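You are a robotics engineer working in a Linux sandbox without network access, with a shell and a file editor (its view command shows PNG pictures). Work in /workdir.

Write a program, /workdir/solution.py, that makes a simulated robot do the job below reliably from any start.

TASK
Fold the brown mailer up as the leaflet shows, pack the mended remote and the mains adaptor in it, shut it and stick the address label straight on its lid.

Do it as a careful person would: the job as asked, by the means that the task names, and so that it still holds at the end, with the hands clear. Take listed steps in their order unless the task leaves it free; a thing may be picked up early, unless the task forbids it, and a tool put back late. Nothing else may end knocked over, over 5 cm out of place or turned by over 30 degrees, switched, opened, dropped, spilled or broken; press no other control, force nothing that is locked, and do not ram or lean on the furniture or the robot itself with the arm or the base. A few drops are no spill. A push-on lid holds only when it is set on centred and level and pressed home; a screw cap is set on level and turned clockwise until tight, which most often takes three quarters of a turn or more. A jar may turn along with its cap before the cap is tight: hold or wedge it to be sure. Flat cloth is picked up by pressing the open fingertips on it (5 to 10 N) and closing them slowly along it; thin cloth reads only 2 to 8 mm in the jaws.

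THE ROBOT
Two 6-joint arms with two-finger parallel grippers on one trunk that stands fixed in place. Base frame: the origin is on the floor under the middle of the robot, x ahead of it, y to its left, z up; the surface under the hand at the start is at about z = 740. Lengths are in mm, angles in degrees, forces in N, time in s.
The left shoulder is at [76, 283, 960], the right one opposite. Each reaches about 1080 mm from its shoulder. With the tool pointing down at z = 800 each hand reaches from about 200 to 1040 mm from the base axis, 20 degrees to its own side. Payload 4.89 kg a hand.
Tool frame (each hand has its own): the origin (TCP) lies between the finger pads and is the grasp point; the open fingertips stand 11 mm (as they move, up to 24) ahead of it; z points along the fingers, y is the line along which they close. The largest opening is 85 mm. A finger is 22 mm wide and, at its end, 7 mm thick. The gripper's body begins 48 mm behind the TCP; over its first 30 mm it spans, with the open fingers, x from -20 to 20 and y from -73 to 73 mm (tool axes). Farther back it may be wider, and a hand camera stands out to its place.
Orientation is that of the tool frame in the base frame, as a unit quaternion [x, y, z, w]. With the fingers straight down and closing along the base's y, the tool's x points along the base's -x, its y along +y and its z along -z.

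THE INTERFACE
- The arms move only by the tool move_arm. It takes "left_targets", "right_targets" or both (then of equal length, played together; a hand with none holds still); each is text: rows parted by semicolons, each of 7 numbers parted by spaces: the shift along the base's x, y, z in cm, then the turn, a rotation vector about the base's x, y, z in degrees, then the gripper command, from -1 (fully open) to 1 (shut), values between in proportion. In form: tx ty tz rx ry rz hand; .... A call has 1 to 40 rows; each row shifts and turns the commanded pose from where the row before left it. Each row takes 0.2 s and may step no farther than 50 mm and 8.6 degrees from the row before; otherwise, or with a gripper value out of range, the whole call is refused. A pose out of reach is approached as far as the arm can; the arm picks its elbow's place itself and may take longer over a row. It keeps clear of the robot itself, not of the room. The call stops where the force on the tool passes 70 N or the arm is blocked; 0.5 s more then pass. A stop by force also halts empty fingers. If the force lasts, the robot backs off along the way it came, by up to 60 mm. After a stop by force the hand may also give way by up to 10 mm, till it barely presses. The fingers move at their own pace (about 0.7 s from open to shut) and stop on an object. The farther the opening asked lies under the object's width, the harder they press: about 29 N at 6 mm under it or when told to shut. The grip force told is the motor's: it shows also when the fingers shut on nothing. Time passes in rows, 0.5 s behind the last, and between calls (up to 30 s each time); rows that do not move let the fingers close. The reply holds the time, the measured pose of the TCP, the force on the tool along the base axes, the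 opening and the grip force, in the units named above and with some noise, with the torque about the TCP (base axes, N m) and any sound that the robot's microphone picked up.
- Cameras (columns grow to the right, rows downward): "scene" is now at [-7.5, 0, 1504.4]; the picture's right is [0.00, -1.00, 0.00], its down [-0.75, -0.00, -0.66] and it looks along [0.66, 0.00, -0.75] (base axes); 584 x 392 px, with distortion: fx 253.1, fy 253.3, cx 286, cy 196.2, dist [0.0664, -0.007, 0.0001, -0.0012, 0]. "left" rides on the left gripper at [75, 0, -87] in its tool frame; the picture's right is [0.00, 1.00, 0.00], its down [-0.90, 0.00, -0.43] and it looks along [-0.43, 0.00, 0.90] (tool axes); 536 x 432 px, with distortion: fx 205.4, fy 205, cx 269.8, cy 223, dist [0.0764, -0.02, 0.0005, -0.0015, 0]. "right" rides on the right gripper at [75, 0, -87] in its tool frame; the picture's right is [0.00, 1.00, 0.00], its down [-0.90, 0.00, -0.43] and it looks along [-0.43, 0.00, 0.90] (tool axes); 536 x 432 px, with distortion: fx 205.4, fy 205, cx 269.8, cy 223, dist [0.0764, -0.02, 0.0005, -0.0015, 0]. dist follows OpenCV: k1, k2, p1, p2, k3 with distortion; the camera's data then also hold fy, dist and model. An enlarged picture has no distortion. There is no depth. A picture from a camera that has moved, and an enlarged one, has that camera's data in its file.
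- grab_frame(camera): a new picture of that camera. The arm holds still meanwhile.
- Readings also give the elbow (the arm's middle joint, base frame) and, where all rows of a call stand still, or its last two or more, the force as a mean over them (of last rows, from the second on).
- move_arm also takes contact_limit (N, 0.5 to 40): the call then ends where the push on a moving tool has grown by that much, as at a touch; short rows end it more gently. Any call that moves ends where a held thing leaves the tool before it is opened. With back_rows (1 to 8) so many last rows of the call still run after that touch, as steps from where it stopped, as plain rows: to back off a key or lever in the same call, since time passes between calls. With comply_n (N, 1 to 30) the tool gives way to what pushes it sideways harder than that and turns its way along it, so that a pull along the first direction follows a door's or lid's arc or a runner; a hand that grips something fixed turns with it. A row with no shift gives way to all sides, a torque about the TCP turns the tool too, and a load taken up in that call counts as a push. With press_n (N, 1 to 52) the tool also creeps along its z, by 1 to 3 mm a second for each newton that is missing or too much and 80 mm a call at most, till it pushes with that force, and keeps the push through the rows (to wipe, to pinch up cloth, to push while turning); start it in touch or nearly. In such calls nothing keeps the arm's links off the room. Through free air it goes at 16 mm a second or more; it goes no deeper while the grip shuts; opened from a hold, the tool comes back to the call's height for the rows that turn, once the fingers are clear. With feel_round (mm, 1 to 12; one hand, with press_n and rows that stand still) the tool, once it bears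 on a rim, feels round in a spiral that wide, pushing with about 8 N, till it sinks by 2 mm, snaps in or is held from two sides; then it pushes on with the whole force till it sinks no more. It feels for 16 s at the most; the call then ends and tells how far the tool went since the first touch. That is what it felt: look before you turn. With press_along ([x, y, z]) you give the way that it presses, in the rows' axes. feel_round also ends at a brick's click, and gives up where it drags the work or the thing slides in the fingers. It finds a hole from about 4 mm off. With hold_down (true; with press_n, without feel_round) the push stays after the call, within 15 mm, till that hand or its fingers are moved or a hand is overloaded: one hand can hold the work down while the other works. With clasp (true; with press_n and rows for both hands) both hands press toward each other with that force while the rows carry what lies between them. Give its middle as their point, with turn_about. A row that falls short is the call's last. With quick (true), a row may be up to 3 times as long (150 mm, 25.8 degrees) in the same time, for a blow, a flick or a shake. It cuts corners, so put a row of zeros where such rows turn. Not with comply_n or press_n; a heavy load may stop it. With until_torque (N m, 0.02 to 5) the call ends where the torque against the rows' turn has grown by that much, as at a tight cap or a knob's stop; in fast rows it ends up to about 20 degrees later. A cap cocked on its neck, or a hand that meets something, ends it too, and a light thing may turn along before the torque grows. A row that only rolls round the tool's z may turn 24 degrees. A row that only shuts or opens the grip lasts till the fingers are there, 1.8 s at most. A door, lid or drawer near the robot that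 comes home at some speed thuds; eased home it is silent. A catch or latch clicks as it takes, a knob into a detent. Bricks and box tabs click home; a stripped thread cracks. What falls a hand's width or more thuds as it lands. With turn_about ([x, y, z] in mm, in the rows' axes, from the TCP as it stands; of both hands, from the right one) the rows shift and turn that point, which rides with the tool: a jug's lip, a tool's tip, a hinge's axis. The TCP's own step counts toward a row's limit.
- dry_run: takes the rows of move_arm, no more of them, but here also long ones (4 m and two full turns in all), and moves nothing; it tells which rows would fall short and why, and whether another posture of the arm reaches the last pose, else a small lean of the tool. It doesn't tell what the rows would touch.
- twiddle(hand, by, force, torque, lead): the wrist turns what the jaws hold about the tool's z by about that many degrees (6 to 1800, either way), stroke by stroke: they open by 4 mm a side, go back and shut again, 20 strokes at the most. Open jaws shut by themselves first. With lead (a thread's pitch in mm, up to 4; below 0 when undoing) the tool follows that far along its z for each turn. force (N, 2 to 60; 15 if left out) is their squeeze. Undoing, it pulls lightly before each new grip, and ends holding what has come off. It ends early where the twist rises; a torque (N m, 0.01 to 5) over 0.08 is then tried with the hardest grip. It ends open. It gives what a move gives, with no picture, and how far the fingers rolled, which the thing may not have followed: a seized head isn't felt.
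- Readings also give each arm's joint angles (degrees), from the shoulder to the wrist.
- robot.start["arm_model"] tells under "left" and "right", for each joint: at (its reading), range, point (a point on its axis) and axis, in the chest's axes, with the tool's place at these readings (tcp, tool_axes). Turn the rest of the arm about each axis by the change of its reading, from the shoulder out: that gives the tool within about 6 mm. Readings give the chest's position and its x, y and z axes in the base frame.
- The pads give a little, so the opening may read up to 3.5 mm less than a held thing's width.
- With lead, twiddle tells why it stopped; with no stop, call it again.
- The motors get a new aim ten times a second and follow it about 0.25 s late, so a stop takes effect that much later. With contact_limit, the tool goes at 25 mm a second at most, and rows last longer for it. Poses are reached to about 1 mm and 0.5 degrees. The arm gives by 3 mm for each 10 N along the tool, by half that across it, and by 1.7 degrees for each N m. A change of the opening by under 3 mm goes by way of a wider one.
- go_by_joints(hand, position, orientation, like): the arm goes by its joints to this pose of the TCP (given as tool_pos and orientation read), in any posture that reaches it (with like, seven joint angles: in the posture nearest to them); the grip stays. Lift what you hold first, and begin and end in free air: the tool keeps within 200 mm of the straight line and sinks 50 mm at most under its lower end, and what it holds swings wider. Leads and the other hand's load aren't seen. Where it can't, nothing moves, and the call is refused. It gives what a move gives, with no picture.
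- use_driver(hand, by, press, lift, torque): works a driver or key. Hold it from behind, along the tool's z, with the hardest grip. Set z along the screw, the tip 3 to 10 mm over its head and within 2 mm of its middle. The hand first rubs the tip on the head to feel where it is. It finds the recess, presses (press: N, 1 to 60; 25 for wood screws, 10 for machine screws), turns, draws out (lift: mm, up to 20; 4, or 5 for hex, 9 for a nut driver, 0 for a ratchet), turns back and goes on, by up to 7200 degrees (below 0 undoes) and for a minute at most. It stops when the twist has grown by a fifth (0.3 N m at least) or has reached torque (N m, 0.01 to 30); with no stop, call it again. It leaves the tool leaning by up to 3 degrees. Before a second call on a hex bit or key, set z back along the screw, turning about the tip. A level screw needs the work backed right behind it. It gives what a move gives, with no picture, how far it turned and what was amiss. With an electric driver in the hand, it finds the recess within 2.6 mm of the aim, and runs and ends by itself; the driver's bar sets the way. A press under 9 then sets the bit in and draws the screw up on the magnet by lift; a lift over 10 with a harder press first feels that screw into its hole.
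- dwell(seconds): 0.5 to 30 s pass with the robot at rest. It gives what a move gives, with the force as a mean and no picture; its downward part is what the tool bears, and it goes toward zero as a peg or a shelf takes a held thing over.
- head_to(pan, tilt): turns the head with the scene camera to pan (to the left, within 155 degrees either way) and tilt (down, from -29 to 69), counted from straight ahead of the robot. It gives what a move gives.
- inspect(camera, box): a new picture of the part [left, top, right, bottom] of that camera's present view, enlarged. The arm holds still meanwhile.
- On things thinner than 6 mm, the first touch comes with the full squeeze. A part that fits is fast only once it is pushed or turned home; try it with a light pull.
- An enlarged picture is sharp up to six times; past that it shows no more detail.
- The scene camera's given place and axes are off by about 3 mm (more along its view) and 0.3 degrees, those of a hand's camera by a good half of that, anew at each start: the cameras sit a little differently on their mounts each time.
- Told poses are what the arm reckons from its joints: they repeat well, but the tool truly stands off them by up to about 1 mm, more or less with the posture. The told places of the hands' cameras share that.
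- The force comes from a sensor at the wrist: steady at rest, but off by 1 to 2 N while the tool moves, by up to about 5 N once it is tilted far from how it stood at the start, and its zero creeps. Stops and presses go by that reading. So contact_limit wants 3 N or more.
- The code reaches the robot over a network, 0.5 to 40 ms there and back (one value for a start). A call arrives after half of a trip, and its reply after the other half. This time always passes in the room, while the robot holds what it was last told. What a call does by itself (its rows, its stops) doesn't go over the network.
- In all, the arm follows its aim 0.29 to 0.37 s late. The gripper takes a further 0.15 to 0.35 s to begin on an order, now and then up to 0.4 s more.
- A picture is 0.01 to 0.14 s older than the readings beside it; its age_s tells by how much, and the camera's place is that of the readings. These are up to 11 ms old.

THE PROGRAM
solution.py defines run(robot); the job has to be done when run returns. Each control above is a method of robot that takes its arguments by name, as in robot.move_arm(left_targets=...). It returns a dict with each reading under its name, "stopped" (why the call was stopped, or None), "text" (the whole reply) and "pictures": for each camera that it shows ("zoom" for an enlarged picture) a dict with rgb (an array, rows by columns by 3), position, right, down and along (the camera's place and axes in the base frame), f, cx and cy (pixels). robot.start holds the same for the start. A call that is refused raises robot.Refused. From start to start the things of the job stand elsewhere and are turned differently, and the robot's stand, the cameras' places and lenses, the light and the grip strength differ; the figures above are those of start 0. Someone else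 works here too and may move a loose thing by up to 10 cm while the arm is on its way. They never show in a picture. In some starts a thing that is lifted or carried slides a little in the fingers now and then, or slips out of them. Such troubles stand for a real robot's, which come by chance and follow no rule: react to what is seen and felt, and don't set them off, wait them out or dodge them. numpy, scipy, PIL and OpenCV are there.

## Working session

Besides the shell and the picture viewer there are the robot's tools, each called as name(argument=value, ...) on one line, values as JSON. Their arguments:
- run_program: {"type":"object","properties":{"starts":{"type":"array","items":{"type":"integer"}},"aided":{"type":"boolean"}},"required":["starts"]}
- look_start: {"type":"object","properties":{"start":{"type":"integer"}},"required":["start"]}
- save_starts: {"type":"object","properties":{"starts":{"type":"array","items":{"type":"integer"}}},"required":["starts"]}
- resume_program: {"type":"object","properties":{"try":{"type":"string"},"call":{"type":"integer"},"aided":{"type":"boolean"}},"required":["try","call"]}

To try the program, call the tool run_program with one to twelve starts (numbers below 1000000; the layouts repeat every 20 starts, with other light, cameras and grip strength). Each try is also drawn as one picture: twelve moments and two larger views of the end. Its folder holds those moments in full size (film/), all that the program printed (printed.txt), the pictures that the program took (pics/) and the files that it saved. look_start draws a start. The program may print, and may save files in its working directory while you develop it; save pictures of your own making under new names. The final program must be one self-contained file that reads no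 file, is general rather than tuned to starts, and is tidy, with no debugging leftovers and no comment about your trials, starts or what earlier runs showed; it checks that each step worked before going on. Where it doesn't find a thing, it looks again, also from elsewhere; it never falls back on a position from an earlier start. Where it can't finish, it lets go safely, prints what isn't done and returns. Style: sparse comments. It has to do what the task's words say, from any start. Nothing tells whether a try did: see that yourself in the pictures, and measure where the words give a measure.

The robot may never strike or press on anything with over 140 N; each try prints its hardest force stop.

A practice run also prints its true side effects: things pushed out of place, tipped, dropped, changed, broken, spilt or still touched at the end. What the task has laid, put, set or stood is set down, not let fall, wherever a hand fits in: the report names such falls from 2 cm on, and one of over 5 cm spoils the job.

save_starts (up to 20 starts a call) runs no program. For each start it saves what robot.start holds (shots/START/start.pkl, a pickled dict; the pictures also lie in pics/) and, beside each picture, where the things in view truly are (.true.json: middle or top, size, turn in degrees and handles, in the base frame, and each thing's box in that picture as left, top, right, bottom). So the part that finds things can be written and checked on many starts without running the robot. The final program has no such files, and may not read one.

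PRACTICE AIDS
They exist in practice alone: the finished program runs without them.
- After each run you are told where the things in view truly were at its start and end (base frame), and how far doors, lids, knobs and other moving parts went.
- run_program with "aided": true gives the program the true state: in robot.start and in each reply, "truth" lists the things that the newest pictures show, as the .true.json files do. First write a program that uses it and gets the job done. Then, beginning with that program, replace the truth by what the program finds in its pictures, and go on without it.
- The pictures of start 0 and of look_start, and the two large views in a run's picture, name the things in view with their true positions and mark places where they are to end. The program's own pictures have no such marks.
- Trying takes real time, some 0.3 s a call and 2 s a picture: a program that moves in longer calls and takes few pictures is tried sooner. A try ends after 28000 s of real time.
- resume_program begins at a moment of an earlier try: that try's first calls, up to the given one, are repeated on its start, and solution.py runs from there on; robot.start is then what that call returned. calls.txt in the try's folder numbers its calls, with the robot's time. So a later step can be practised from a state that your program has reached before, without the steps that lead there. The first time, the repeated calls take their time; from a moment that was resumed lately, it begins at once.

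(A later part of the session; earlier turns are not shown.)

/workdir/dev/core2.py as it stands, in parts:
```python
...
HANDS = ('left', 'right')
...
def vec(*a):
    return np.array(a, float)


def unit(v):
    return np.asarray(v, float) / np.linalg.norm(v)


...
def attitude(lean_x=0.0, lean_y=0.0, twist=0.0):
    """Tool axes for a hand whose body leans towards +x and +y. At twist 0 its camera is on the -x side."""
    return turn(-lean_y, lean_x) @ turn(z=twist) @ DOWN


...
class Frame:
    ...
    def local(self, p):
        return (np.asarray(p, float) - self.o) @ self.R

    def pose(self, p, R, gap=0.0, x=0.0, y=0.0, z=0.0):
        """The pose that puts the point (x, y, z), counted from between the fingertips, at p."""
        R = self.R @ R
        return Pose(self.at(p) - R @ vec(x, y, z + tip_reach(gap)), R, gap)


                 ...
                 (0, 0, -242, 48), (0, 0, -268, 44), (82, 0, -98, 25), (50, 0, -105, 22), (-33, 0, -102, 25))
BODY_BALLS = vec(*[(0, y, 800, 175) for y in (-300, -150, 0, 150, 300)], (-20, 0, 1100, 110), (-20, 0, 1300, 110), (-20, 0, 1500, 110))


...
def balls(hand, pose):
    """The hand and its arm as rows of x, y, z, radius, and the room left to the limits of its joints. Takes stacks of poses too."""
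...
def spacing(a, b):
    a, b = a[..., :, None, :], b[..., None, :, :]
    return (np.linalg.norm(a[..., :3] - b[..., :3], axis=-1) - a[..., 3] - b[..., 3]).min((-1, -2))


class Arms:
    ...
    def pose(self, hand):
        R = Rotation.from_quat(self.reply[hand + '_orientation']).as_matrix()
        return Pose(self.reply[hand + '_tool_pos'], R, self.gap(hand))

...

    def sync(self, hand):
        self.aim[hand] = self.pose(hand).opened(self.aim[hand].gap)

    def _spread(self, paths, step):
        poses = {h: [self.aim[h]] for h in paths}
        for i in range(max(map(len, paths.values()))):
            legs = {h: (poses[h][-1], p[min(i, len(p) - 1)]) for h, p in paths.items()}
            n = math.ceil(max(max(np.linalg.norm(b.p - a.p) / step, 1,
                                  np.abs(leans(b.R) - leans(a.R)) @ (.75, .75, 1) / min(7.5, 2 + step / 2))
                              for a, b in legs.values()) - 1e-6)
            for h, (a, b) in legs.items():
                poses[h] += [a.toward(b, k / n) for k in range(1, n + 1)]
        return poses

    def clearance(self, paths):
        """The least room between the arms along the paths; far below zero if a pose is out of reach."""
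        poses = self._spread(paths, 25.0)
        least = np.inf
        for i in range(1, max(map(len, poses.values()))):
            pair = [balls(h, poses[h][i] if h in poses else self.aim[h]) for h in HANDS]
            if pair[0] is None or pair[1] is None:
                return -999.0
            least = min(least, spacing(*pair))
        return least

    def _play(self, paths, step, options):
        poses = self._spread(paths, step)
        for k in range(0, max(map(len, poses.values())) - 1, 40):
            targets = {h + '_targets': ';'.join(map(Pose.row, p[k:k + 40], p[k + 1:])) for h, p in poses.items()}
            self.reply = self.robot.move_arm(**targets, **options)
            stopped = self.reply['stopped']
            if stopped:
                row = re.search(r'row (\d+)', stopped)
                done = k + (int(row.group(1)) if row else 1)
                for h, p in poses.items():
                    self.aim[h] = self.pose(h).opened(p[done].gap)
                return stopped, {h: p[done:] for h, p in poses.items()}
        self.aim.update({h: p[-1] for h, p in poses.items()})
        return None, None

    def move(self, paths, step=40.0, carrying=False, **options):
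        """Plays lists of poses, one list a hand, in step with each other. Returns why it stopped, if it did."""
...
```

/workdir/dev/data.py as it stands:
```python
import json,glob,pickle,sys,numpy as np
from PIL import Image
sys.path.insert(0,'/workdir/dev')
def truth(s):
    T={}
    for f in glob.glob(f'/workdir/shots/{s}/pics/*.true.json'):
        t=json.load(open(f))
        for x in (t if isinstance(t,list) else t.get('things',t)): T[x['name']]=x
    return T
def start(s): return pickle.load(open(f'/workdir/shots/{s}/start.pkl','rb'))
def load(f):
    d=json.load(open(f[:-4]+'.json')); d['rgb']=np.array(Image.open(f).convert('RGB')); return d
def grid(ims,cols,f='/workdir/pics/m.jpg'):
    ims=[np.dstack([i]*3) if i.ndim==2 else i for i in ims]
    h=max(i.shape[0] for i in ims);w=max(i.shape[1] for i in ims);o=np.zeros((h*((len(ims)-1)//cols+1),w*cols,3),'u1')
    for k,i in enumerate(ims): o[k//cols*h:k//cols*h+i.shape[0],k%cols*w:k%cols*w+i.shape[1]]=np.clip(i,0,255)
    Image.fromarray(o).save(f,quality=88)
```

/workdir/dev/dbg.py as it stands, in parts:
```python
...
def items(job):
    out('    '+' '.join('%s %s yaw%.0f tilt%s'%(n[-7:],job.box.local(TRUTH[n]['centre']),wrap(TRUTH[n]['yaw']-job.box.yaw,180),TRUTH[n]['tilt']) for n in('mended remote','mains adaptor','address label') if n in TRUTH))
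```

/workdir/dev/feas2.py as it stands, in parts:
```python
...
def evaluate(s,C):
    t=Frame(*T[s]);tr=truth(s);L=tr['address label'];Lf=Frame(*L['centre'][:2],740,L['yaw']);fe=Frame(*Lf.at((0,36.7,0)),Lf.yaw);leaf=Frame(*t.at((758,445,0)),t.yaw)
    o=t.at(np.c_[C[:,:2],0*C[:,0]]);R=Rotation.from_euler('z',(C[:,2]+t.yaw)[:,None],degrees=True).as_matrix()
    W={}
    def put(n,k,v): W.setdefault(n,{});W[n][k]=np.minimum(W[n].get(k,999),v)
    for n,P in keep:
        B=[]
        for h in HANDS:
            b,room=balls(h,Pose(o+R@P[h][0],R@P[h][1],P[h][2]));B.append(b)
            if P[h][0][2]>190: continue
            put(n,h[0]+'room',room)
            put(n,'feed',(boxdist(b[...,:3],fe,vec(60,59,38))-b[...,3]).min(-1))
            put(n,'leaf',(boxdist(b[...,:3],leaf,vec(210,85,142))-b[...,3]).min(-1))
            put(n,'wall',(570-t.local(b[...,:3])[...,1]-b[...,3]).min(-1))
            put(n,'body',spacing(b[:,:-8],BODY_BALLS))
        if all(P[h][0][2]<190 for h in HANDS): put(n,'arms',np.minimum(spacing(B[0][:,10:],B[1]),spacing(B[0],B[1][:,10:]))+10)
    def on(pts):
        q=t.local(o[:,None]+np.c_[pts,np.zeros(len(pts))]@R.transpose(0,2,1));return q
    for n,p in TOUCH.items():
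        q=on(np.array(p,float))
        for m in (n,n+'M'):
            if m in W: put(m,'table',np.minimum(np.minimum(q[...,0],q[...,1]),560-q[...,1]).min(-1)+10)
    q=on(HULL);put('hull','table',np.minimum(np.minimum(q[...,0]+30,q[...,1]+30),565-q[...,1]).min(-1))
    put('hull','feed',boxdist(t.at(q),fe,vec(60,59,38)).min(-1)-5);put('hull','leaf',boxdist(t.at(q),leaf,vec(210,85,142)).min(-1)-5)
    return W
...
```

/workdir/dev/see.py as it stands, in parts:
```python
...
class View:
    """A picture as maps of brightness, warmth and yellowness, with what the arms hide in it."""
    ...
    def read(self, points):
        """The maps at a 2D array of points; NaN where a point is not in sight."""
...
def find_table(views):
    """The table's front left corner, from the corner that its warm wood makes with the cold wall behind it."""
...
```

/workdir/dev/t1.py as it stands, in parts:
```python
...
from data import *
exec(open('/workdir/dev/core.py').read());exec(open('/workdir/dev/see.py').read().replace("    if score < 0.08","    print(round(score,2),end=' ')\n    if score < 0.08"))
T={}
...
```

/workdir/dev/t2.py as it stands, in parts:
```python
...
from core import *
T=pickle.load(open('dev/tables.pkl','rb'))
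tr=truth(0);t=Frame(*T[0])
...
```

View /workdir/pics/m.jpg

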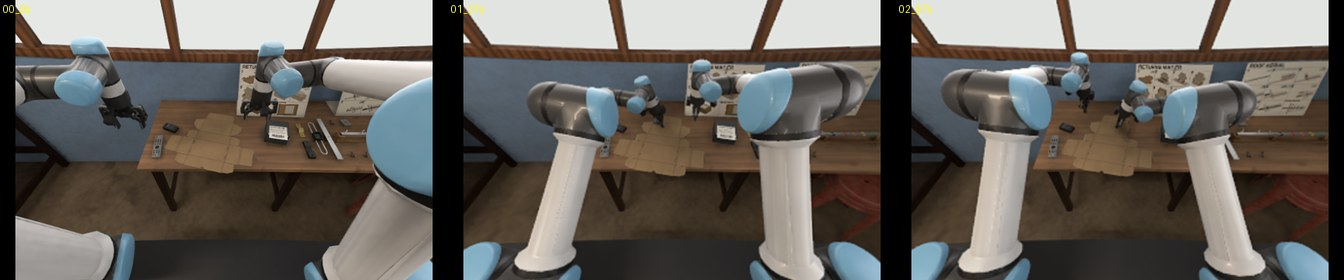

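```bash
cd /workdir; python3 - <<'EOF'
s=open('dev/feas2.py').read()
s=s.replace("put(n,'body',spacing(b[:,:-8],BODY_BALLS))","c=b[:,:-6];put(n,'body',(np.minimum(np.hypot(np.maximum(c[...,0]-145,0),np.maximum(c[...,2]-910,0)),np.hypot(c[...,0]+20,c[...,1])-80)-c[...,3]).min(-1))")
open('dev/feas2.py','w').write(s)
EOF
(python3 dev/feas2.py 0 1 2 3 4 5 6 7 8 9 > /tmp/a.txt &  python3 dev/feas2.py 10 11 12 13 14 15 16 17 18 19 > /tmp/b.txt; wait); cat /tmp/a.txt /tmp/b.txt
```

```text
311
0 -4 at [300. 140.   0.] n0 [(-4, 'front:table'), (4, 'wing:leaf'), (5, 'ear-1:arms')] 
   M 5 at [270. 160.   0.] n0 [(5, 'ear-1:arms'), (5, 'ear1:arms'), (6, 'flap:lroom')]
1 5 at [240. 180. -40.] n0 [(5, 'ear-1:arms'), (5, 'ear1:arms'), (7, 'lid:rroom')] 
   M 5 at [240. 160. -30.] n0 [(5, 'ear-1:arms'), (5, 'ear1:arms'), (16, 'back:arms')]
2 5 at [270. 160. -10.] n0 [(5, 'ear-1:arms'), (5, 'ear1:arms'), (12, 'flap:wall')] 
   M 5 at [270. 160. -10.] n0 [(5, 'ear-1:arms'), (5, 'ear1:arms'), (12, 'flap:wall')]
3 -22 at [240. 260.  40.] n0 [(-22, 'lock1:leaf'), (-20, 'lock-1:body'), (-18, 'ear-1:lroom')] 
   M -22 at [240. 260.  40.] n0 [(-22, 'lock1:leaf'), (-20, 'lock-1:body'), (-18, 'ear-1:lroom')]
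4 -4 at [270. 140.   0.] n0 [(-4, 'front:table'), (-3, 'lid:rroom'), (5, 'ear-1:arms')] 
   M 2 at [240. 140. -30.] n0 [(2, 'hull:table'), (5, 'ear-1:arms'), (5, 'ear1:arms')]
5 5 at [240. 200. -50.] n0 [(5, 'ear-1:arms'), (5, 'ear1:arms'), (7, 'side1:table')] 
   M 5 at [240. 200. -50.] n0 [(5, 'ear-1:arms'), (5, 'ear1:arms'), (7, 'side1:table')]
6 5 at [270. 160. -30.] n0 [(5, 'ear-1:arms'), (5, 'ear1:arms'), (8, 'flap:wall')] 
   M 5 at [270. 160. -30.] n0 [(5, 'ear-1:arms'), (5, 'ear1:arms'), (8, 'flap:wall')]
7 5 at [240. 200. -50.] n0 [(5, 'ear-1:arms'), (5, 'ear1:arms'), (7, 'side1:table')] 
   M 5 at [240. 200. -50.] n0 [(5, 'ear-1:arms'), (5, 'ear1:arms'), (7, 'side1:table')]
8 5 at [270. 160. -30.] n0 [(5, 'ear-1:arms'), (5, 'ear1:arms'), (9, 'flap:wall')] 
   M 5 at [270. 160. -30.] n0 [(5, 'ear-1:arms'), (5, 'ear1:arms'), (9, 'flap:wall')]
9 -22 at [240. 260.  40.] n0 [(-22, 'lock1:leaf'), (-20, 'lock-1:body'), (-17, 'ear-1:lroom')] 
   M -22 at [240. 260.  40.] n0 [(-22, 'lock1:leaf'), (-20, 'lock-1:body'), (-17, 'ear-1:lroom')]
311
10 5 at [240. 160. -30.] n0 [(5, 'ear-1:arms'), (5, 'ear1:arms'), (14, 'flap:wall')] 
   M 5 at [240. 160. -30.] n0 [(5, 'ear-1:arms'), (5, 'ear1:arms'), (14, 'flap:wall')]
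11 5 at [270. 160. -20.] n0 [(5, 'ear-1:arms'), (5, 'ear1:arms'), (6, 'lid:rroom')] 
   M 5 at [270. 160. -20.] n0 [(5, 'ear-1:arms'), (5, 'ear1:arms'), (14, 'flap:wall')]
12 -30 at [240. 240.  10.] n0 [(-30, 'lid:rroom'), (-26, 'flap:wall'), (-26, 'lock1:body')] 
   M -26 at [240. 240.  10.] n0 [(-26, 'flap:wall'), (-26, 'lock1:body'), (-11, 'side-1:table')]
13 -6 at [270. 220.  10.] n0 [(-6, 'flap:wall'), (-1, 'wing:leaf'), (5, 'ear-1:arms')] 
   M -6 at [270. 220.  10.] n0 [(-6, 'flap:wall'), (-1, 'wing:leaf'), (5, 'ear-1:arms')]
14 5 at [270. 200. -50.] n0 [(5, 'ear-1:arms'), (5, 'ear1:arms'), (6, 'flap:leaf')] 
   M 5 at [270. 200. -50.] n0 [(5, 'ear-1:arms'), (5, 'ear1:arms'), (6, 'flap:leaf')]
15 5 at [240. 160. -30.] n0 [(5, 'ear-1:arms'), (5, 'ear1:arms'), (6, 'flap:wall')] 
   M 5 at [240. 160. -30.] n0 [(5, 'ear-1:arms'), (5, 'ear1:arms'), (6, 'flap:wall')]
16 5 at [240. 160. -30.] n0 [(5, 'ear-1:arms'), (5, 'ear1:arms'), (16, 'back:arms')] 
   M 5 at [240. 160. -30.] n0 [(5, 'ear-1:arms'), (5, 'ear1:arms'), (16, 'backM:arms')]
17 -0 at [240. 160. -40.] n0 [(0, 'side1:table'), (5, 'ear-1:arms'), (5, 'ear1:arms')] 
   M 5 at [240. 160. -30.] n0 [(5, 'ear-1:arms'), (5, 'ear1:arms'), (8, 'flap:rroom')]
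18 5 at [240. 180. -30.] n0 [(5, 'ear-1:arms'), (5, 'ear1:arms'), (11, 'flap:wall')] 
   M 5 at [240. 180. -30.] n0 [(5, 'ear-1:arms'), (5, 'ear1:arms'), (11, 'flap:wall')]
19 5 at [240. 200. -50.] n0 [(5, 'ear-1:arms'), (5, 'ear1:arms'), (7, 'side1:table')] 
   M 5 at [240. 200. -50.] n0 [(5, 'ear-1:arms'), (5, 'ear1:arms'), (7, 'side1:table')]
```

```bash
cd /workdir; cat > dev/t3.py <<'EOF'
from feas2 import *
C=np.array([(a,b,c) for a in range(200,400,20) for b in range(110,300,20) for c in range(-40,61,10)],float)
for s in map(int,sys.argv[1:]):
    W=evaluate(s,C)
    for n in W:
        if 'arms' in W[n]: W[n]['arms']=W[n]['arms']+10
    S={n:np.min(list(w.values()),0) for n,w in W.items()}
    print('start',s)
    for grp in (['wing'],['flap'],['flapM'],['back'],['backM'],['front'],['frontM'],['ear1','side1','lock1'],['ear-1','side-1','lock-1'],['lid'],['lidM'],['wing','flap'],['wing','flap','back','front'],['wing','flapM','back','front'],['ear1','side1','lock1','ear-1','side-1','lock-1']):
        v=np.min([S[n] for n in grp+(['hull'] if 'lid' not in grp[0] else [])],0);i=v.argmax()
        ok=C[v>5]
        print('  ',grp[:4],'%.0f'%v[i],C[i],len(ok),(ok.min(0),ok.max(0)) if len(ok) else '',sorted((round(w[i]),n+':'+k) for n in grp for k,w in W[n].items())[:3] if v[i]<10 else '')
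EOF
cd dev; sed -i "s#open('dev/tables#open('/workdir/dev/tables#" *.py; (python3 t3.py 3 > /tmp/a.txt & python3 t3.py 12 > /tmp/b.txt; wait); cat /tmp/a.txt /tmp/b.txt | sed 's/array//g'
```

```text
start 3
   ['wing'] 42 [280. 210.  30.] 212 (([200., 110., -40.]), ([380., 250.,  60.])) 
   ['flap'] 41 [260. 150.   0.] 263 (([220., 110., -10.]), ([380., 290.,  60.])) 
   ['flapM'] 41 [260. 150.   0.] 213 (([200., 110., -40.]), ([380., 250.,  60.])) 
   ['back'] 24 [240. 230.  20.] 41 (([220., 210., -10.]), ([340., 270.,  40.])) 
   ['backM'] 20 [260. 230.  40.] 21 (([220., 210.,  20.]), ([340., 230.,  50.])) 
   ['front'] 41 [240. 230. -30.] 159 (([200., 190., -40.]), ([380., 290.,  60.])) 
   ['frontM'] 53 [300. 250.  50.] 107 (([220., 190.,   0.]), ([380., 290.,  60.])) 
   ['ear1', 'side1', 'lock1'] -2 [240. 290. -40.] 0  [(0, 'lock1:body'), (5, 'lock1:rroom'), (14, 'side1:rroom')]
   ['ear-1', 'side-1', 'lock-1'] 15 [220. 250. -40.] 32 (([200., 230., -40.]), ([380., 270.,  10.])) 
   ['lid'] 62 [200. 250.  50.] 188 (([200., 170., -40.]), ([380., 290.,  60.])) 
   ['lidM'] 63 [200. 290.  20.] 107 (([200., 210., -20.]), ([320., 290.,  60.])) 
   ['wing', 'flap'] 41 [280. 190.  30.] 140 (([220., 110., -10.]), ([380., 250.,  60.])) 
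   ['wing', 'flap', 'back', 'front'] 9 [240. 210.  20.] 8 (([240., 210.,  20.]), ([300., 250.,  30.])) [(9, 'back:body'), (11, 'front:body'), (16, 'back:arms')]
   ['wing', 'flapM', 'back', 'front'] -3 [240. 210.  30.] 0  [(-3, 'flapM:wall'), (-2, 'back:arms'), (2, 'wing:table')]
   ['ear1', 'side1', 'lock1', 'ear-1'] -6 [220. 290. -40.] 0  [(-6, 'lock-1:wall'), (-4, 'lock1:rroom'), (-1, 'lock1:body')]
start 12
   ['wing'] 43 [240. 190. -30.] 229 (([200., 110., -40.]), ([380., 250.,  60.])) 
   ['flap'] 41 [280. 150.   0.] 299 (([220., 110., -20.]), ([380., 290.,  60.])) 
   ['flapM'] 40 [260. 150.  10.] 212 (([200., 110., -40.]), ([380., 250.,  60.])) 
   ['back'] 21 [240. 250.  30.] 62 (([220., 210., -30.]), ([340., 270.,  40.])) 
   ['backM'] 20 [260. 230.  40.] 27 (([220., 190.,  20.]), ([360., 230.,  50.])) 
   ['front'] 41 [240. 230. -30.] 179 (([200., 190., -40.]), ([380., 290.,  60.])) 
   ['frontM'] 53 [300. 250.  50.] 99 (([220., 190.,  20.]), ([380., 290.,  60.])) 
   ['ear1', 'side1', 'lock1'] 5 [220. 270.   0.] 0  [(10, 'lock1:body'), (15, 'ear1:arms'), (32, 'lock1:rroom')]
   ['ear-1', 'side-1', 'lock-1'] 15 [220. 230. -40.] 39 (([200., 210., -40.]), ([380., 270.,  10.])) 
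   ['lid'] 68 [200. 250.  50.] 231 (([200., 190., -40.]), ([380., 290.,  60.])) 
   ['lidM'] 64 [220. 290.  20.] 214 (([200., 190., -40.]), ([360., 290.,  60.])) 
   ['wing', 'flap'] 41 [280. 190.  30.] 155 (([220., 110., -20.]), ([380., 250.,  60.])) 
   ['wing', 'flap', 'back', 'front'] 17 [260. 230.  30.] 12 (([240., 230.,  20.]), ([320., 250.,  40.])) 
   ['wing', 'flapM', 'back', 'front'] 7 [220. 210. -30.] 1 (([220., 210., -30.]), ([220., 210., -30.])) [(7, 'back:lroom'), (11, 'back:body'), (15, 'flapM:leaf')]
   ['ear1', 'side1', 'lock1', 'ear-1'] -6 [320. 290. -40.] 0  [(-6, 'lock-1:wall'), (-5, 'lock1:body'), (11, 'lock1:rroom')]
```

```bash
cd /workdir; cp -r dev bak/dev_0230; python3 - <<'EOF'
s=open('dev/core2.py').read()
s=s.replace("""BODY_BALLS = vec(*[(0, y, 800, 175) for y in (-300, -150, 0, 150, 300)], (-20, 0, 1100, 110), (-20, 0, 1300, 110), (-20, 0, 1500, 110))
""","")
a=s.index("    def clearance(self");b=s.index("    def _play")
s=s[:a]+s[b:]
s=s.replace("    def _spread(","    def spread(").replace("self._spread","self.spread")
s=s.replace("    def sync(self","""    def shapes(self):
        return np.vstack([balls(h, self.pose(h))[0] for h in HANDS])

    def sync(self""")
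open('dev/core.py','w').write(s)
EOF
cat > dev/e11.py <<'EOF'
import pickle
def run(robot):
    a=Arms(robot);st=robot.start
    table=find_table([View(st['pictures']['scene'],a.shapes())])
    goals={}
    for h,s in (('left',200),('right',620)):
        base=table.local((60,420 if h=='left' else -420,0))
        toward=unit((base-(s,240,0))[:2])
        for lean in (0,6,12,18,24,30):
            g=table.pose((s,240,0),attitude(*toward*lean,90),z=-380)
            if balls(h,g)[1]>15: break
        goals[h]=g;print(h,lean,balls(h,g)[1])
    print(spacing(*[balls(h,goals[h])[0] for h in HANDS]))
    print(a.move(goals,45))
    D={'table':(*table.o,table.yaw),'shapes':a.shapes(),'truth':list(st['truth'])}
    for c in ('left','right','scene'):
        r=robot.grab_frame(camera=c);D[c]=r['pictures'][c];D['truth']+=r['truth']
    pickle.dump(D,open('survey.pkl','wb'))
EOF
cat dev/core.py dev/see.py dev/e11.py > solution.py
```

```text
(no output)
```

run_program(starts=[0,1,2,3,4,5,6,7,8,9], aided=true)

```text
start 0: the program crashed; ended at 4 s after 1 calls; force stops 1, the hardest at 79 N; side effects: px remote is still touched; picture: runs/047_start0/film.png
truly, at the start (base frame, mm): brown mailer middle [606.0, 53.0, 741.0], turned -104.0 degrees; mended remote middle [622.0, 327.0, 748.0], turned -84.0 degrees; brown mailer inside top [610.0, 52.0, 743.0], turned -104.0 degrees; mains adaptor middle [760.0, 282.0, 751.0], turned -24.0 degrees; address label middle [665.0, -315.0, 815.0], turned -101.0 degrees; brown mailer right inner wall middle [556.0, -146.0, 741.0], turned to 0.0 degrees (shut 90.0, open 0.0); brown mailer right wall top middle [565.0, -111.0, 741.0], turned to 0.0 degrees (shut 90.0, open 0.0); brown mailer right outer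 wall middle [573.0, -77.0, 741.0], turned to -0.0 degrees (shut 90.0, open 0.0); brown mailer right back ear middle [663.0, -89.0, 741.0], turned to 0.0 degrees (shut 90.0, open 0.0); label feeder middle [701.0, -322.0, 777.0], turned -101.0 degrees; brown mailer right front ear middle [488.0, -45.0, 741.0], turned to -0.0 degrees (shut 90.0, open 0.0); brown mailer right lid wing middle [755.0, -101.0, 741.0], turned to 0.0 degrees (shut 90.0, open 0.0); brown mailer left front ear middle [548.0, 195.0, 741.0], turned to -0.0 degrees (shut 90.0, open 0.0); brown mailer left inner wall middle [655.0, 252.0, 741.0], turned to 0.0 degrees (shut 90.0, open 0.0); brown mailer back wall middle [695.0, 31.0, 741.0], turned to -0.0 degrees (shut 90.0, open 0.0); brown mailer left wall top middle [647.0, 217.0, 741.0], turned to 0.0 degrees (shut 90.0, open 0.0)
truly, at the end (base frame, mm): brown mailer middle [608.0, 40.0, 742.0], turned -104.0 degrees; mended remote middle [632.0, 306.0, 748.0], turned -86.0 degrees; brown mailer inside top [612.0, 39.0, 743.0], turned -104.0 degrees; mains adaptor middle [760.0, 282.0, 751.0], turned -24.0 degrees; address label middle [665.0, -315.0, 815.0], turned -101.0 degrees; brown mailer left inner wall middle [658.0, 238.0, 742.0], turned to 0.3 degrees (shut 90.0, open 0.0); brown mailer right back ear middle [665.0, -102.0, 742.0], turned to 0.0 degrees (shut 90.0, open 0.0); brown mailer right inner wall middle [558.0, -158.0, 742.0], turned to 0.0 degrees (shut 90.0, open 0.0); brown mailer right wall top middle [567.0, -124.0, 742.0], turned to 0.0 degrees (shut 90.0, open 0.0); brown mailer left wall top middle [650.0, 204.0, 742.0], turned to -0.3 degrees (shut 90.0, open 0.0); brown mailer left front ear middle [551.0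, 182.0, 742.0], turned to -0.0 degrees (shut 90.0, open 0.0); brown mailer right outer wall middle [576.0, -89.0, 742.0], turned to 0.0 degrees (shut 90.0, open 0.0); brown mailer left outer wall middle [641.0, 169.0, 742.0], turned to 0.0 degrees (shut 90.0, open 0.0); brown mailer right lid wing middle [757.0, -115.0, 742.0], turned to 0.1 degrees (shut 90.0, open 0.0); label feeder middle [701.0, -322.0, 777.0], turned -101.0 degrees; brown mailer left back ear middle [726.0, 138.0, 742.0], turned to -0.0 degrees (shut 90.0, open 0.0)
truly, parts that move: brown mailer right inner wall turns from 90 (shut) to 0 (open) degrees: 0 at the start, 0 to 0 on the way, 0 at the end; brown mailer right wall top turns from 90 (shut) to 0 (open) degrees: 0 at the start, 0 to 0 on the way, 0 at the end; brown mailer right outer wall turns from 90 (shut) to 0 (open) degrees: -0 at the start, -0 to -0 on the way, 0 at the end; brown mailer right back ear turns from 90 (shut) to 0 (open) degrees: 0 at the start, 0 to 0 on the way, 0 at the end; brown mailer right front ear turns from 90 (shut) to 0 (open) degrees: -0 at the start, -0 to -0 on the way, -0 at the end; brown mailer right lid wing turns from 90 (shut) to 0 (open) degrees: 0 at the start, 0 to 0.1 on the way, 0.1 at the end; brown mailer left front ear turns from 90 (shut) to 0 (open) degrees: -0 at the start, -0 to -0 on the way, -0 at the end; brown mailer left inner wall turns from 90 (shut) to 0 (open) degrees: 0 at the start, 0 to 0.3 on the way, 0.3 at the end
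left 0 138.3956090181099
right 0 137.66885790088463
282.00000000000006
Traceback (most recent call last):
  File "solution.py", line 346, in run
    print(a.move(goals,45))
          ~~~~~~^^^^^^^^^^
  File "solution.py", line 209, in move
    raise Trouble('a hand ran into something')
<run_path>.Trouble: a hand ran into something

start 1: the program crashed; ended at 4 s after 1 calls; force stops 1, the hardest at 70 N; side effects: px remote is still touched; picture: runs/047_start1/film.png
truly, at the start (base frame, mm): brown mailer middle [626.0, 85.0, 741.0], turned -51.0 degrees; mended remote middle [556.0, 398.0, 748.0], turned -31.0 degrees; brown mailer inside top [629.0, 87.0, 743.0], turned -51.0 degrees; mains adaptor middle [365.0, 296.0, 751.0], turned -59.0 degrees; address label middle [869.0, -36.0, 815.0], turned -62.0 degrees; brown mailer right front ear middle [634.0, -68.0, 741.0], turned to -0.0 degrees (shut 90.0, open 0.0); brown mailer front wall middle [555.0, 27.0, 741.0], turned to 0.0 degrees (shut 90.0, open 0.0); brown mailer left inner wall middle [497.0, 244.0, 741.0], turned to 0.0 degrees (shut 90.0, open 0.0); brown mailer left wall top middle [519.0, 217.0, 741.0], turned to 0.0 degrees (shut 90.0, open 0.0); brown mailer left back ear middle [618.0, 238.0, 741.0], turned to 0.0 degrees (shut 90.0, open 0.0); brown mailer right outer wall middle [710.0, -19.0, 741.0], turned to -0.0 degrees (shut 90.0, open 0.0); brown mailer right wall top middle [732.0, -47.0, 741.0], turned to 0.0 degrees (shut 90.0, open 0.0); brown mailer left lid wing middle [696.0, 288.0, 741.0], turned to 0.0 degrees (shut 90.0, open 0.0); brown mailer left outer wall middle [542.0, 189.0, 741.0], turned to -0.0 degrees (shut 90.0, open 0.0); brown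 mailer right inner wall middle [755.0, -74.0, 741.0], turned to 0.0 degrees (shut 90.0, open 0.0); brown mailer left front ear middle [478.0, 124.0, 741.0], turned to -0.0 degrees (shut 90.0, open 0.0)
truly, at the end (base frame, mm): brown mailer middle [626.0, 85.0, 741.0], turned -51.0 degrees; mended remote middle [550.0, 404.0, 748.0], turned -31.0 degrees; brown mailer inside top [629.0, 87.0, 743.0], turned -51.0 degrees; mains adaptor middle [365.0, 296.0, 751.0], turned -59.0 degrees; address label middle [869.0, -36.0, 815.0], turned -62.0 degrees; brown mailer right outer wall middle [710.0, -19.0, 741.0], turned to -0.0 degrees (shut 90.0, open 0.0); brown mailer right wall top middle [732.0, -47.0, 741.0], turned to 0.0 degrees (shut 90.0, open 0.0); brown mailer right back ear middle [774.0, 46.0, 741.0], turned to 0.0 degrees (shut 90.0, open 0.0); brown mailer right inner wall middle [755.0, -74.0, 741.0], turned to 0.0 degrees (shut 90.0, open 0.0); brown mailer right front ear middle [634.0, -68.0, 741.0], turned to -0.0 degrees (shut 90.0, open 0.0); brown mailer left inner wall middle [497.0, 244.0, 741.0], turned to 0.0 degrees (shut 90.0, open 0.0); brown mailer back wall middle [697.0, 143.0, 741.0], turned to -0.0 degrees (shut 90.0, open 0.0); brown mailer left wall top middle [519.0, 217.0, 741.0], turned to 0.0 degrees (shut 90.0, open 0.0); brown mailer right lid wing middle [839.0, 111.0, 741.0], turned to 0.0 degrees (shut 90.0, open 0.0); brown mailer left back ear middle [618.0, 238.0, 741.0], turned to 0.0 degrees (shut 90.0, open 0.0); brown mailer front wall middle [555.0, 27.0, 741.0], turned to 0.0 degrees (shut 90.0, open 0.0)
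truly, parts that move: brown mailer right front ear turns from 90 (shut) to 0 (open) degrees: -0 at the start, -0 to -0 on the way, -0 at the end; brown mailer front wall turns from 90 (shut) to 0 (open) degrees: 0 at the start, 0 to 0 on the way, 0 at the end; brown mailer left inner wall turns from 90 (shut) to 0 (open) degrees: 0 at the start, 0 to 0 on the way, 0 at the end; brown mailer left wall top turns from 90 (shut) to 0 (open) degrees: 0 at the start, 0 to 0 on the way, 0 at the end; brown mailer left back ear turns from 90 (shut) to 0 (open) degrees: 0 at the start, 0 to 0 on the way, 0 at the end; brown mailer right outer wall turns from 90 (shut) to 0 (open) degrees: -0 at the start, -0 to -0 on the way, -0 at the end; brown mailer right wall top turns from 90 (shut) to 0 (open) degrees: 0 at the start, 0 to 0 on the way, 0 at the end; brown mailer left lid wing turns from 90 (shut) to 0 (open) degrees: 0 at the start, 0 to 0 on the way, 0 at the end
left 0 225.0000003
right 30 -94.51069723667979
303.1218360402892
Traceback (most recent call last):
  File "solution.py", line 346, in run
    print(a.move(goals,45))
          ~~~~~~^^^^^^^^^^
  File "solution.py", line 209, in move
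    raise Trouble('a hand ran into something')
<run_path>.Trouble: a hand ran into something

start 2: the program crashed; ended at 4 s after 1 calls; force stops 1, the hardest at 70 N; side effects: px mailer right front ear is still touched; picture: runs/047_start2/film.png
truly, at the start (base frame, mm): brown mailer middle [636.0, -42.0, 741.0], turned -25.0 degrees; mended remote middle [407.0, 119.0, 748.0], turned 126.0 degrees; brown mailer inside top [638.0, -38.0, 743.0], turned -25.0 degrees; mains adaptor middle [527.0, 221.0, 751.0], turned -167.0 degrees; address label middle [838.0, -332.0, 815.0], turned -32.0 degrees; brown mailer right front ear middle [711.0, -176.0, 741.0], turned to -0.0 degrees (shut 90.0, open 0.0); label feeder middle [858.0, -301.0, 777.0], turned -32.0 degrees; brown mailer front wall middle [598.0, -125.0, 741.0], turned to 0.0 degrees (shut 90.0, open 0.0); brown mailer right outer wall middle [757.0, -98.0, 741.0], turned to -0.0 degrees (shut 90.0, open 0.0); brown mailer right wall top middle [790.0, -113.0, 741.0], turned to 0.0 degrees (shut 90.0, open 0.0); brown mailer right inner wall middle [822.0, -127.0, 741.0], turned to 0.0 degrees (shut 90.0, open 0.0); brown mailer left lid wing middle [608.0, 171.0, 741.0], turned to 0.0 degrees (shut 90.0, open 0.0); brown mailer tuck flap middle [747.0, 201.0, 741.0], turned to -0.0 degrees (shut 90.0, open 0.0); brown mailer right back ear middle [786.0, -12.0, 741.0], turned to 0.0 degrees (shut 90.0, open 0.0); brown mailer lid middle [712.0, 123.0, 741.0], turned to -0.0 degrees (shut 90.0, open 0.0); brown mailer left back ear middle [561.0, 92.0, 741.0], turned to 0.0 degrees (shut 90.0, open 0.0)
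truly, at the end (base frame, mm): brown mailer middle [636.0, -42.0, 742.0], turned -25.0 degrees; mended remote middle [407.0, 119.0, 748.0], turned 126.0 degrees; brown mailer inside top [638.0, -38.0, 743.0], turned -25.0 degrees; mains adaptor middle [516.0, 216.0, 751.0], turned -162.0 degrees; brown mailer right front ear middle [710.0, -176.0, 742.0], turned to 0.2 degrees (shut 90.0, open 0.0); brown mailer left lid wing middle [609.0, 171.0, 742.0], turned to 0.0 degrees (shut 90.0, open 0.0); brown mailer left back ear middle [562.0, 92.0, 742.0], turned to -0.0 degrees (shut 90.0, open 0.0); brown mailer right wall top middle [790.0, -113.0, 742.0], turned to 0.0 degrees (shut 90.0, open 0.0); brown mailer right inner wall middle [822.0, -128.0, 742.0], turned to 0.0 degrees (shut 90.0, open 0.0); brown mailer right outer wall middle [757.0, -98.0, 742.0], turned to 0.1 degrees (shut 90.0, open 0.0); label feeder middle [858.0, -301.0, 777.0], turned -32.0 degrees; brown mailer front wall middle [598.0, -125.0, 742.0], turned to -0.5 degrees (shut 90.0, open 0.0); brown mailer lid middle [712.0, 123.0, 742.0], turned to 0.1 degrees (shut 90.0, open 0.0); brown mailer tuck flap middle [748.0, 201.0, 742.0], turned to -0.0 degrees (shut 90.0, open 0.0); brown mailer left wall top middle [482.0, 29.0, 742.0], turned to 0.0 degrees (shut 90.0, open 0.0); brown mailer left inner wall middle [450.0, 44.0, 742.0], turned to 0.0 degrees (shut 90.0, open 0.0)
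truly, parts that move: brown mailer right front ear turns from 90 (shut) to 0 (open) degrees: -0 at the start, -0 to 0.2 on the way, 0.2 at the end; brown mailer front wall turns from 90 (shut) to 0 (open) degrees: 0 at the start, -0.5 to 0 on the way, -0.5 at the end; brown mailer right outer wall turns from 90 (shut) to 0 (open) degrees: -0 at the start, -0 to 0.1 on the way, 0.1 at the end; brown mailer right wall top turns from 90 (shut) to 0 (open) degrees: 0 at the start, 0 to 0 on the way, 0 at the end; brown mailer right inner wall turns from 90 (shut) to 0 (open) degrees: 0 at the start, 0 to 0 on the way, 0 at the end; brown mailer left lid wing turns from 90 (shut) to 0 (open) degrees: 0 at the start, 0 to 0 on the way, 0 at the end; brown mailer tuck flap turns from 90 (shut) to 0 (open) degrees: -0 at the start, -0 to -0 on the way, -0 at the end; brown mailer right back ear turns from 90 (shut) to 0 (open) degrees: 0 at the start, 0 to 0 on the way, 0 at the end
left 0 225.0000003
right 0 71.14936602128739
261.3122125568877
Traceback (most recent call last):
  File "solution.py", line 346, in run
    print(a.move(goals,45))
          ~~~~~~^^^^^^^^^^
  File "solution.py", line 209, in move
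    raise Trouble('a hand ran into something')
<run_path>.Trouble: a hand ran into something

start 3: the program crashed; ended at 4 s after 1 calls; force stops 1, the hardest at 70 N; side effects: px mailer right back ear is still touched; picture: runs/047_start3/film.png
truly, at the start (base frame, mm): brown mailer middle [406.0, -357.0, 741.0], turned -128.0 degrees; mended remote middle [282.0, -109.0, 748.0], turned 95.0 degrees; brown mailer inside top [409.0, -359.0, 743.0], turned -128.0 degrees; mains adaptor middle [654.0, -195.0, 751.0], turned 176.0 degrees; address label middle [394.0, -762.0, 815.0], turned -55.0 degrees; brown mailer right back ear middle [402.0, -510.0, 741.0], turned to 0.0 degrees (shut 90.0, open 0.0); brown mailer right outer wall middle [325.0, -463.0, 741.0], turned to -0.0 degrees (shut 90.0, open 0.0); brown mailer right lid wing middle [481.0, -558.0, 741.0], turned to 0.0 degrees (shut 90.0, open 0.0); brown mailer right wall top middle [303.0, -491.0, 741.0], turned to 0.0 degrees (shut 90.0, open 0.0); brown mailer back wall middle [479.0, -413.0, 741.0], turned to -0.0 degrees (shut 90.0, open 0.0); brown mailer right inner wall middle [281.0, -519.0, 741.0], turned to 0.0 degrees (shut 90.0, open 0.0); brown mailer lid middle [550.0, -467.0, 741.0], turned to -0.0 degrees (shut 90.0, open 0.0); brown mailer right front ear middle [259.0, -400.0, 741.0], turned to -0.0 degrees (shut 90.0, open 0.0); label feeder middle [425.0, -741.0, 777.0], turned -55.0 degrees; brown mailer front wall middle [334.0, -301.0, 741.0], turned to 0.0 degrees (shut 90.0, open 0.0); brown mailer tuck flap middle [618.0, -520.0, 741.0], turned to -0.0 degrees (shut 90.0, open 0.0)
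truly, at the end (base frame, mm): brown mailer middle [405.0, -358.0, 742.0], turned -128.0 degrees; mended remote middle [282.0, -109.0, 748.0], turned 95.0 degrees; brown mailer inside top [409.0, -360.0, 743.0], turned -128.0 degrees; mains adaptor middle [654.0, -195.0, 751.0], turned 176.0 degrees; brown mailer right back ear middle [401.0, -511.0, 742.0], turned to -0.2 degrees (shut 90.0, open 0.0); brown mailer right lid wing middle [480.0, -559.0, 742.0], turned to 0.0 degrees (shut 90.0, open 0.0); brown mailer left inner wall middle [530.0, -196.0, 742.0], turned to 0.0 degrees (shut 90.0, open 0.0); brown mailer left wall top middle [509.0, -224.0, 742.0], turned to 0.0 degrees (shut 90.0, open 0.0); brown mailer right wall top middle [302.0, -492.0, 742.0], turned to 0.0 degrees (shut 90.0, open 0.0); brown mailer right outer wall middle [324.0, -463.0, 742.0], turned to -0.1 degrees (shut 90.0, open 0.0); brown mailer right inner wall middle [280.0, -520.0, 742.0], turned to 0.0 degrees (shut 90.0, open 0.0); brown mailer left front ear middle [410.0, -205.0, 742.0], turned to 0.0 degrees (shut 90.0, open 0.0); brown mailer left outer wall middle [487.0, -252.0, 742.0], turned to -0.1 degrees (shut 90.0, open 0.0); brown mailer back wall middle [478.0, -414.0, 742.0], turned to -0.5 degrees (shut 90.0, open 0.0); brown mailer lid middle [549.0, -469.0, 742.0], turned to 0.3 degrees (shut 90.0, open 0.0); label feeder middle [425.0, -741.0, 777.0], turned -55.0 degrees
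truly, parts that move: brown mailer right back ear turns from 90 (shut) to 0 (open) degrees: 0 at the start, -0.2 to 0 on the way, -0.2 at the end; brown mailer right outer wall turns from 90 (shut) to 0 (open) degrees: -0 at the start, -0.1 to -0 on the way, -0.1 at the end; brown mailer right lid wing turns from 90 (shut) to 0 (open) degrees: 0 at the start, 0 to 0 on the way, 0 at the end; brown mailer right wall top turns from 90 (shut) to 0 (open) degrees: 0 at the start, 0 to 0 on the way, 0 at the end; brown mailer back wall turns from 90 (shut) to 0 (open) degrees: -0 at the start, -0.5 to -0 on the way, -0.5 at the end; brown mailer right inner wall turns from 90 (shut) to 0 (open) degrees: 0 at the start, 0 to 0 on the way, 0 at the end; brown mailer lid turns from 90 (shut) to 0 (open) degrees: -0 at the start, -0 to 0.3 on the way, 0.3 at the end; brown mailer right front ear turns from 90 (shut) to 0 (open) degrees: -0 at the start, -0 to -0 on the way, -0 at the end
left 0 81.37823581705743
right 0 225.0000003
217.22369554594616
Traceback (most recent call last):
  File "solution.py", line 346, in run
    print(a.move(goals,45))
          ~~~~~~^^^^^^^^^^
  File "solution.py", line 209, in move
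    raise Trouble('a hand ran into something')
<run_path>.Trouble: a hand ran into something

start 4: the program crashed; ended at 4 s after 1 calls; force stops 1, the hardest at 70 N; side effects: px mailer left inner is still touched; picture: runs/047_start4/film.png
truly, at the start (base frame, mm): brown mailer middle [611.0, 32.0, 741.0], turned -108.0 degrees; mended remote middle [547.0, 298.0, 748.0], turned -6.0 degrees; brown mailer inside top [615.0, 30.0, 743.0], turned -108.0 degrees; mains adaptor middle [792.0, 224.0, 751.0], turned -134.0 degrees; address label middle [761.0, -295.0, 815.0], turned -88.0 degrees; label feeder middle [798.0, -294.0, 777.0], turned -88.0 degrees; brown mailer left inner wall middle [674.0, 226.0, 741.0], turned to 0.0 degrees (shut 90.0, open 0.0); brown mailer left wall top middle [663.0, 193.0, 741.0], turned to 0.0 degrees (shut 90.0, open 0.0); brown mailer left front ear middle [563.0, 177.0, 741.0], turned to -0.0 degrees (shut 90.0, open 0.0); brown mailer right back ear middle [659.0, -114.0, 741.0], turned to 0.0 degrees (shut 90.0, open 0.0); brown mailer left outer wall middle [652.0, 159.0, 741.0], turned to -0.0 degrees (shut 90.0, open 0.0); brown mailer right lid wing middle [750.0, -132.0, 741.0], turned to 0.0 degrees (shut 90.0, open 0.0); brown mailer right inner wall middle [549.0, -163.0, 741.0], turned to 0.0 degrees (shut 90.0, open 0.0); brown mailer right wall top middle [559.0, -130.0, 741.0], turned to 0.0 degrees (shut 90.0, open 0.0); brown mailer right outer wall middle [570.0, -95.0, 741.0], turned to -0.0 degrees (shut 90.0, open 0.0); brown mailer left back ear middle [735.0, 122.0, 741.0], turned to 0.0 degrees (shut 90.0, open 0.0)
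truly, at the end (base frame, mm): brown mailer middle [611.0, 32.0, 742.0], turned -108.0 degrees; mended remote middle [547.0, 298.0, 748.0], turned -6.0 degrees; brown mailer inside top [615.0, 31.0, 743.0], turned -108.0 degrees; mains adaptor middle [792.0, 224.0, 751.0], turned -134.0 degrees; address label middle [761.0, -295.0, 815.0], turned -88.0 degrees; brown mailer left inner wall middle [674.0, 227.0, 742.0], turned to 0.9 degrees (shut 90.0, open 0.0); brown mailer left wall top middle [663.0, 193.0, 742.0], turned to -1.0 degrees (shut 90.0, open 0.0); brown mailer left outer wall middle [652.0, 159.0, 742.0], turned to 0.1 degrees (shut 90.0, open 0.0); brown mailer right lid wing middle [750.0, -132.0, 742.0], turned to 0.0 degrees (shut 90.0, open 0.0); brown mailer right back ear middle [659.0, -113.0, 741.0], turned to 0.0 degrees (shut 90.0, open 0.0); brown mailer left front ear middle [564.0, 177.0, 742.0], turned to 0.0 degrees (shut 90.0, open 0.0); label feeder middle [798.0, -294.0, 777.0], turned -88.0 degrees; brown mailer left back ear middle [735.0, 122.0, 742.0], turned to 0.0 degrees (shut 90.0, open 0.0); brown mailer right inner wall middle [549.0, -163.0, 742.0], turned to -0.0 degrees (shut 90.0, open 0.0); brown mailer right wall top middle [559.0, -129.0, 742.0], turned to -0.0 degrees (shut 90.0, open 0.0); brown mailer right outer wall middle [570.0, -95.0, 742.0], turned to 0.0 degrees (shut 90.0, open 0.0)
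truly, parts that move: brown mailer left inner wall turns from 90 (shut) to 0 (open) degrees: 0 at the start, 0 to 0.9 on the way, 0.9 at the end; brown mailer left wall top turns from 90 (shut) to 0 (open) degrees: 0 at the start, -1 to 0 on the way, -1 at the end; brown mailer left front ear turns from 90 (shut) to 0 (open) degrees: -0 at the start, -0 to -0 on the way, 0 at the end; brown mailer right back ear turns from 90 (shut) to 0 (open) degrees: 0 at the start, 0 to 0 on the way, 0 at the end; brown mailer left outer wall turns from 90 (shut) to 0 (open) degrees: -0 at the start, -0 to 0.1 on the way, 0.1 at the end; brown mailer right lid wing turns from 90 (shut) to 0 (open) degrees: 0 at the start, 0 to 0 on the way, 0 at the end; brown mailer right inner wall turns from 90 (shut) to 0 (open) degrees: 0 at the start, 0 to 0 on the way, -0 at the end; brown mailer right wall top turns from 90 (shut) to 0 (open) degrees: 0 at the start, 0 to 0 on the way, -0 at the end
left 0 135.35235022515735
right 0 140.6747577401809
282.00000000000006
Traceback (most recent call last):
  File "solution.py", line 346, in run
    print(a.move(goals,45))
          ~~~~~~^^^^^^^^^^
  File "solution.py", line 209, in move
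    raise Trouble('a hand ran into something')
<run_path>.Trouble: a hand ran into something

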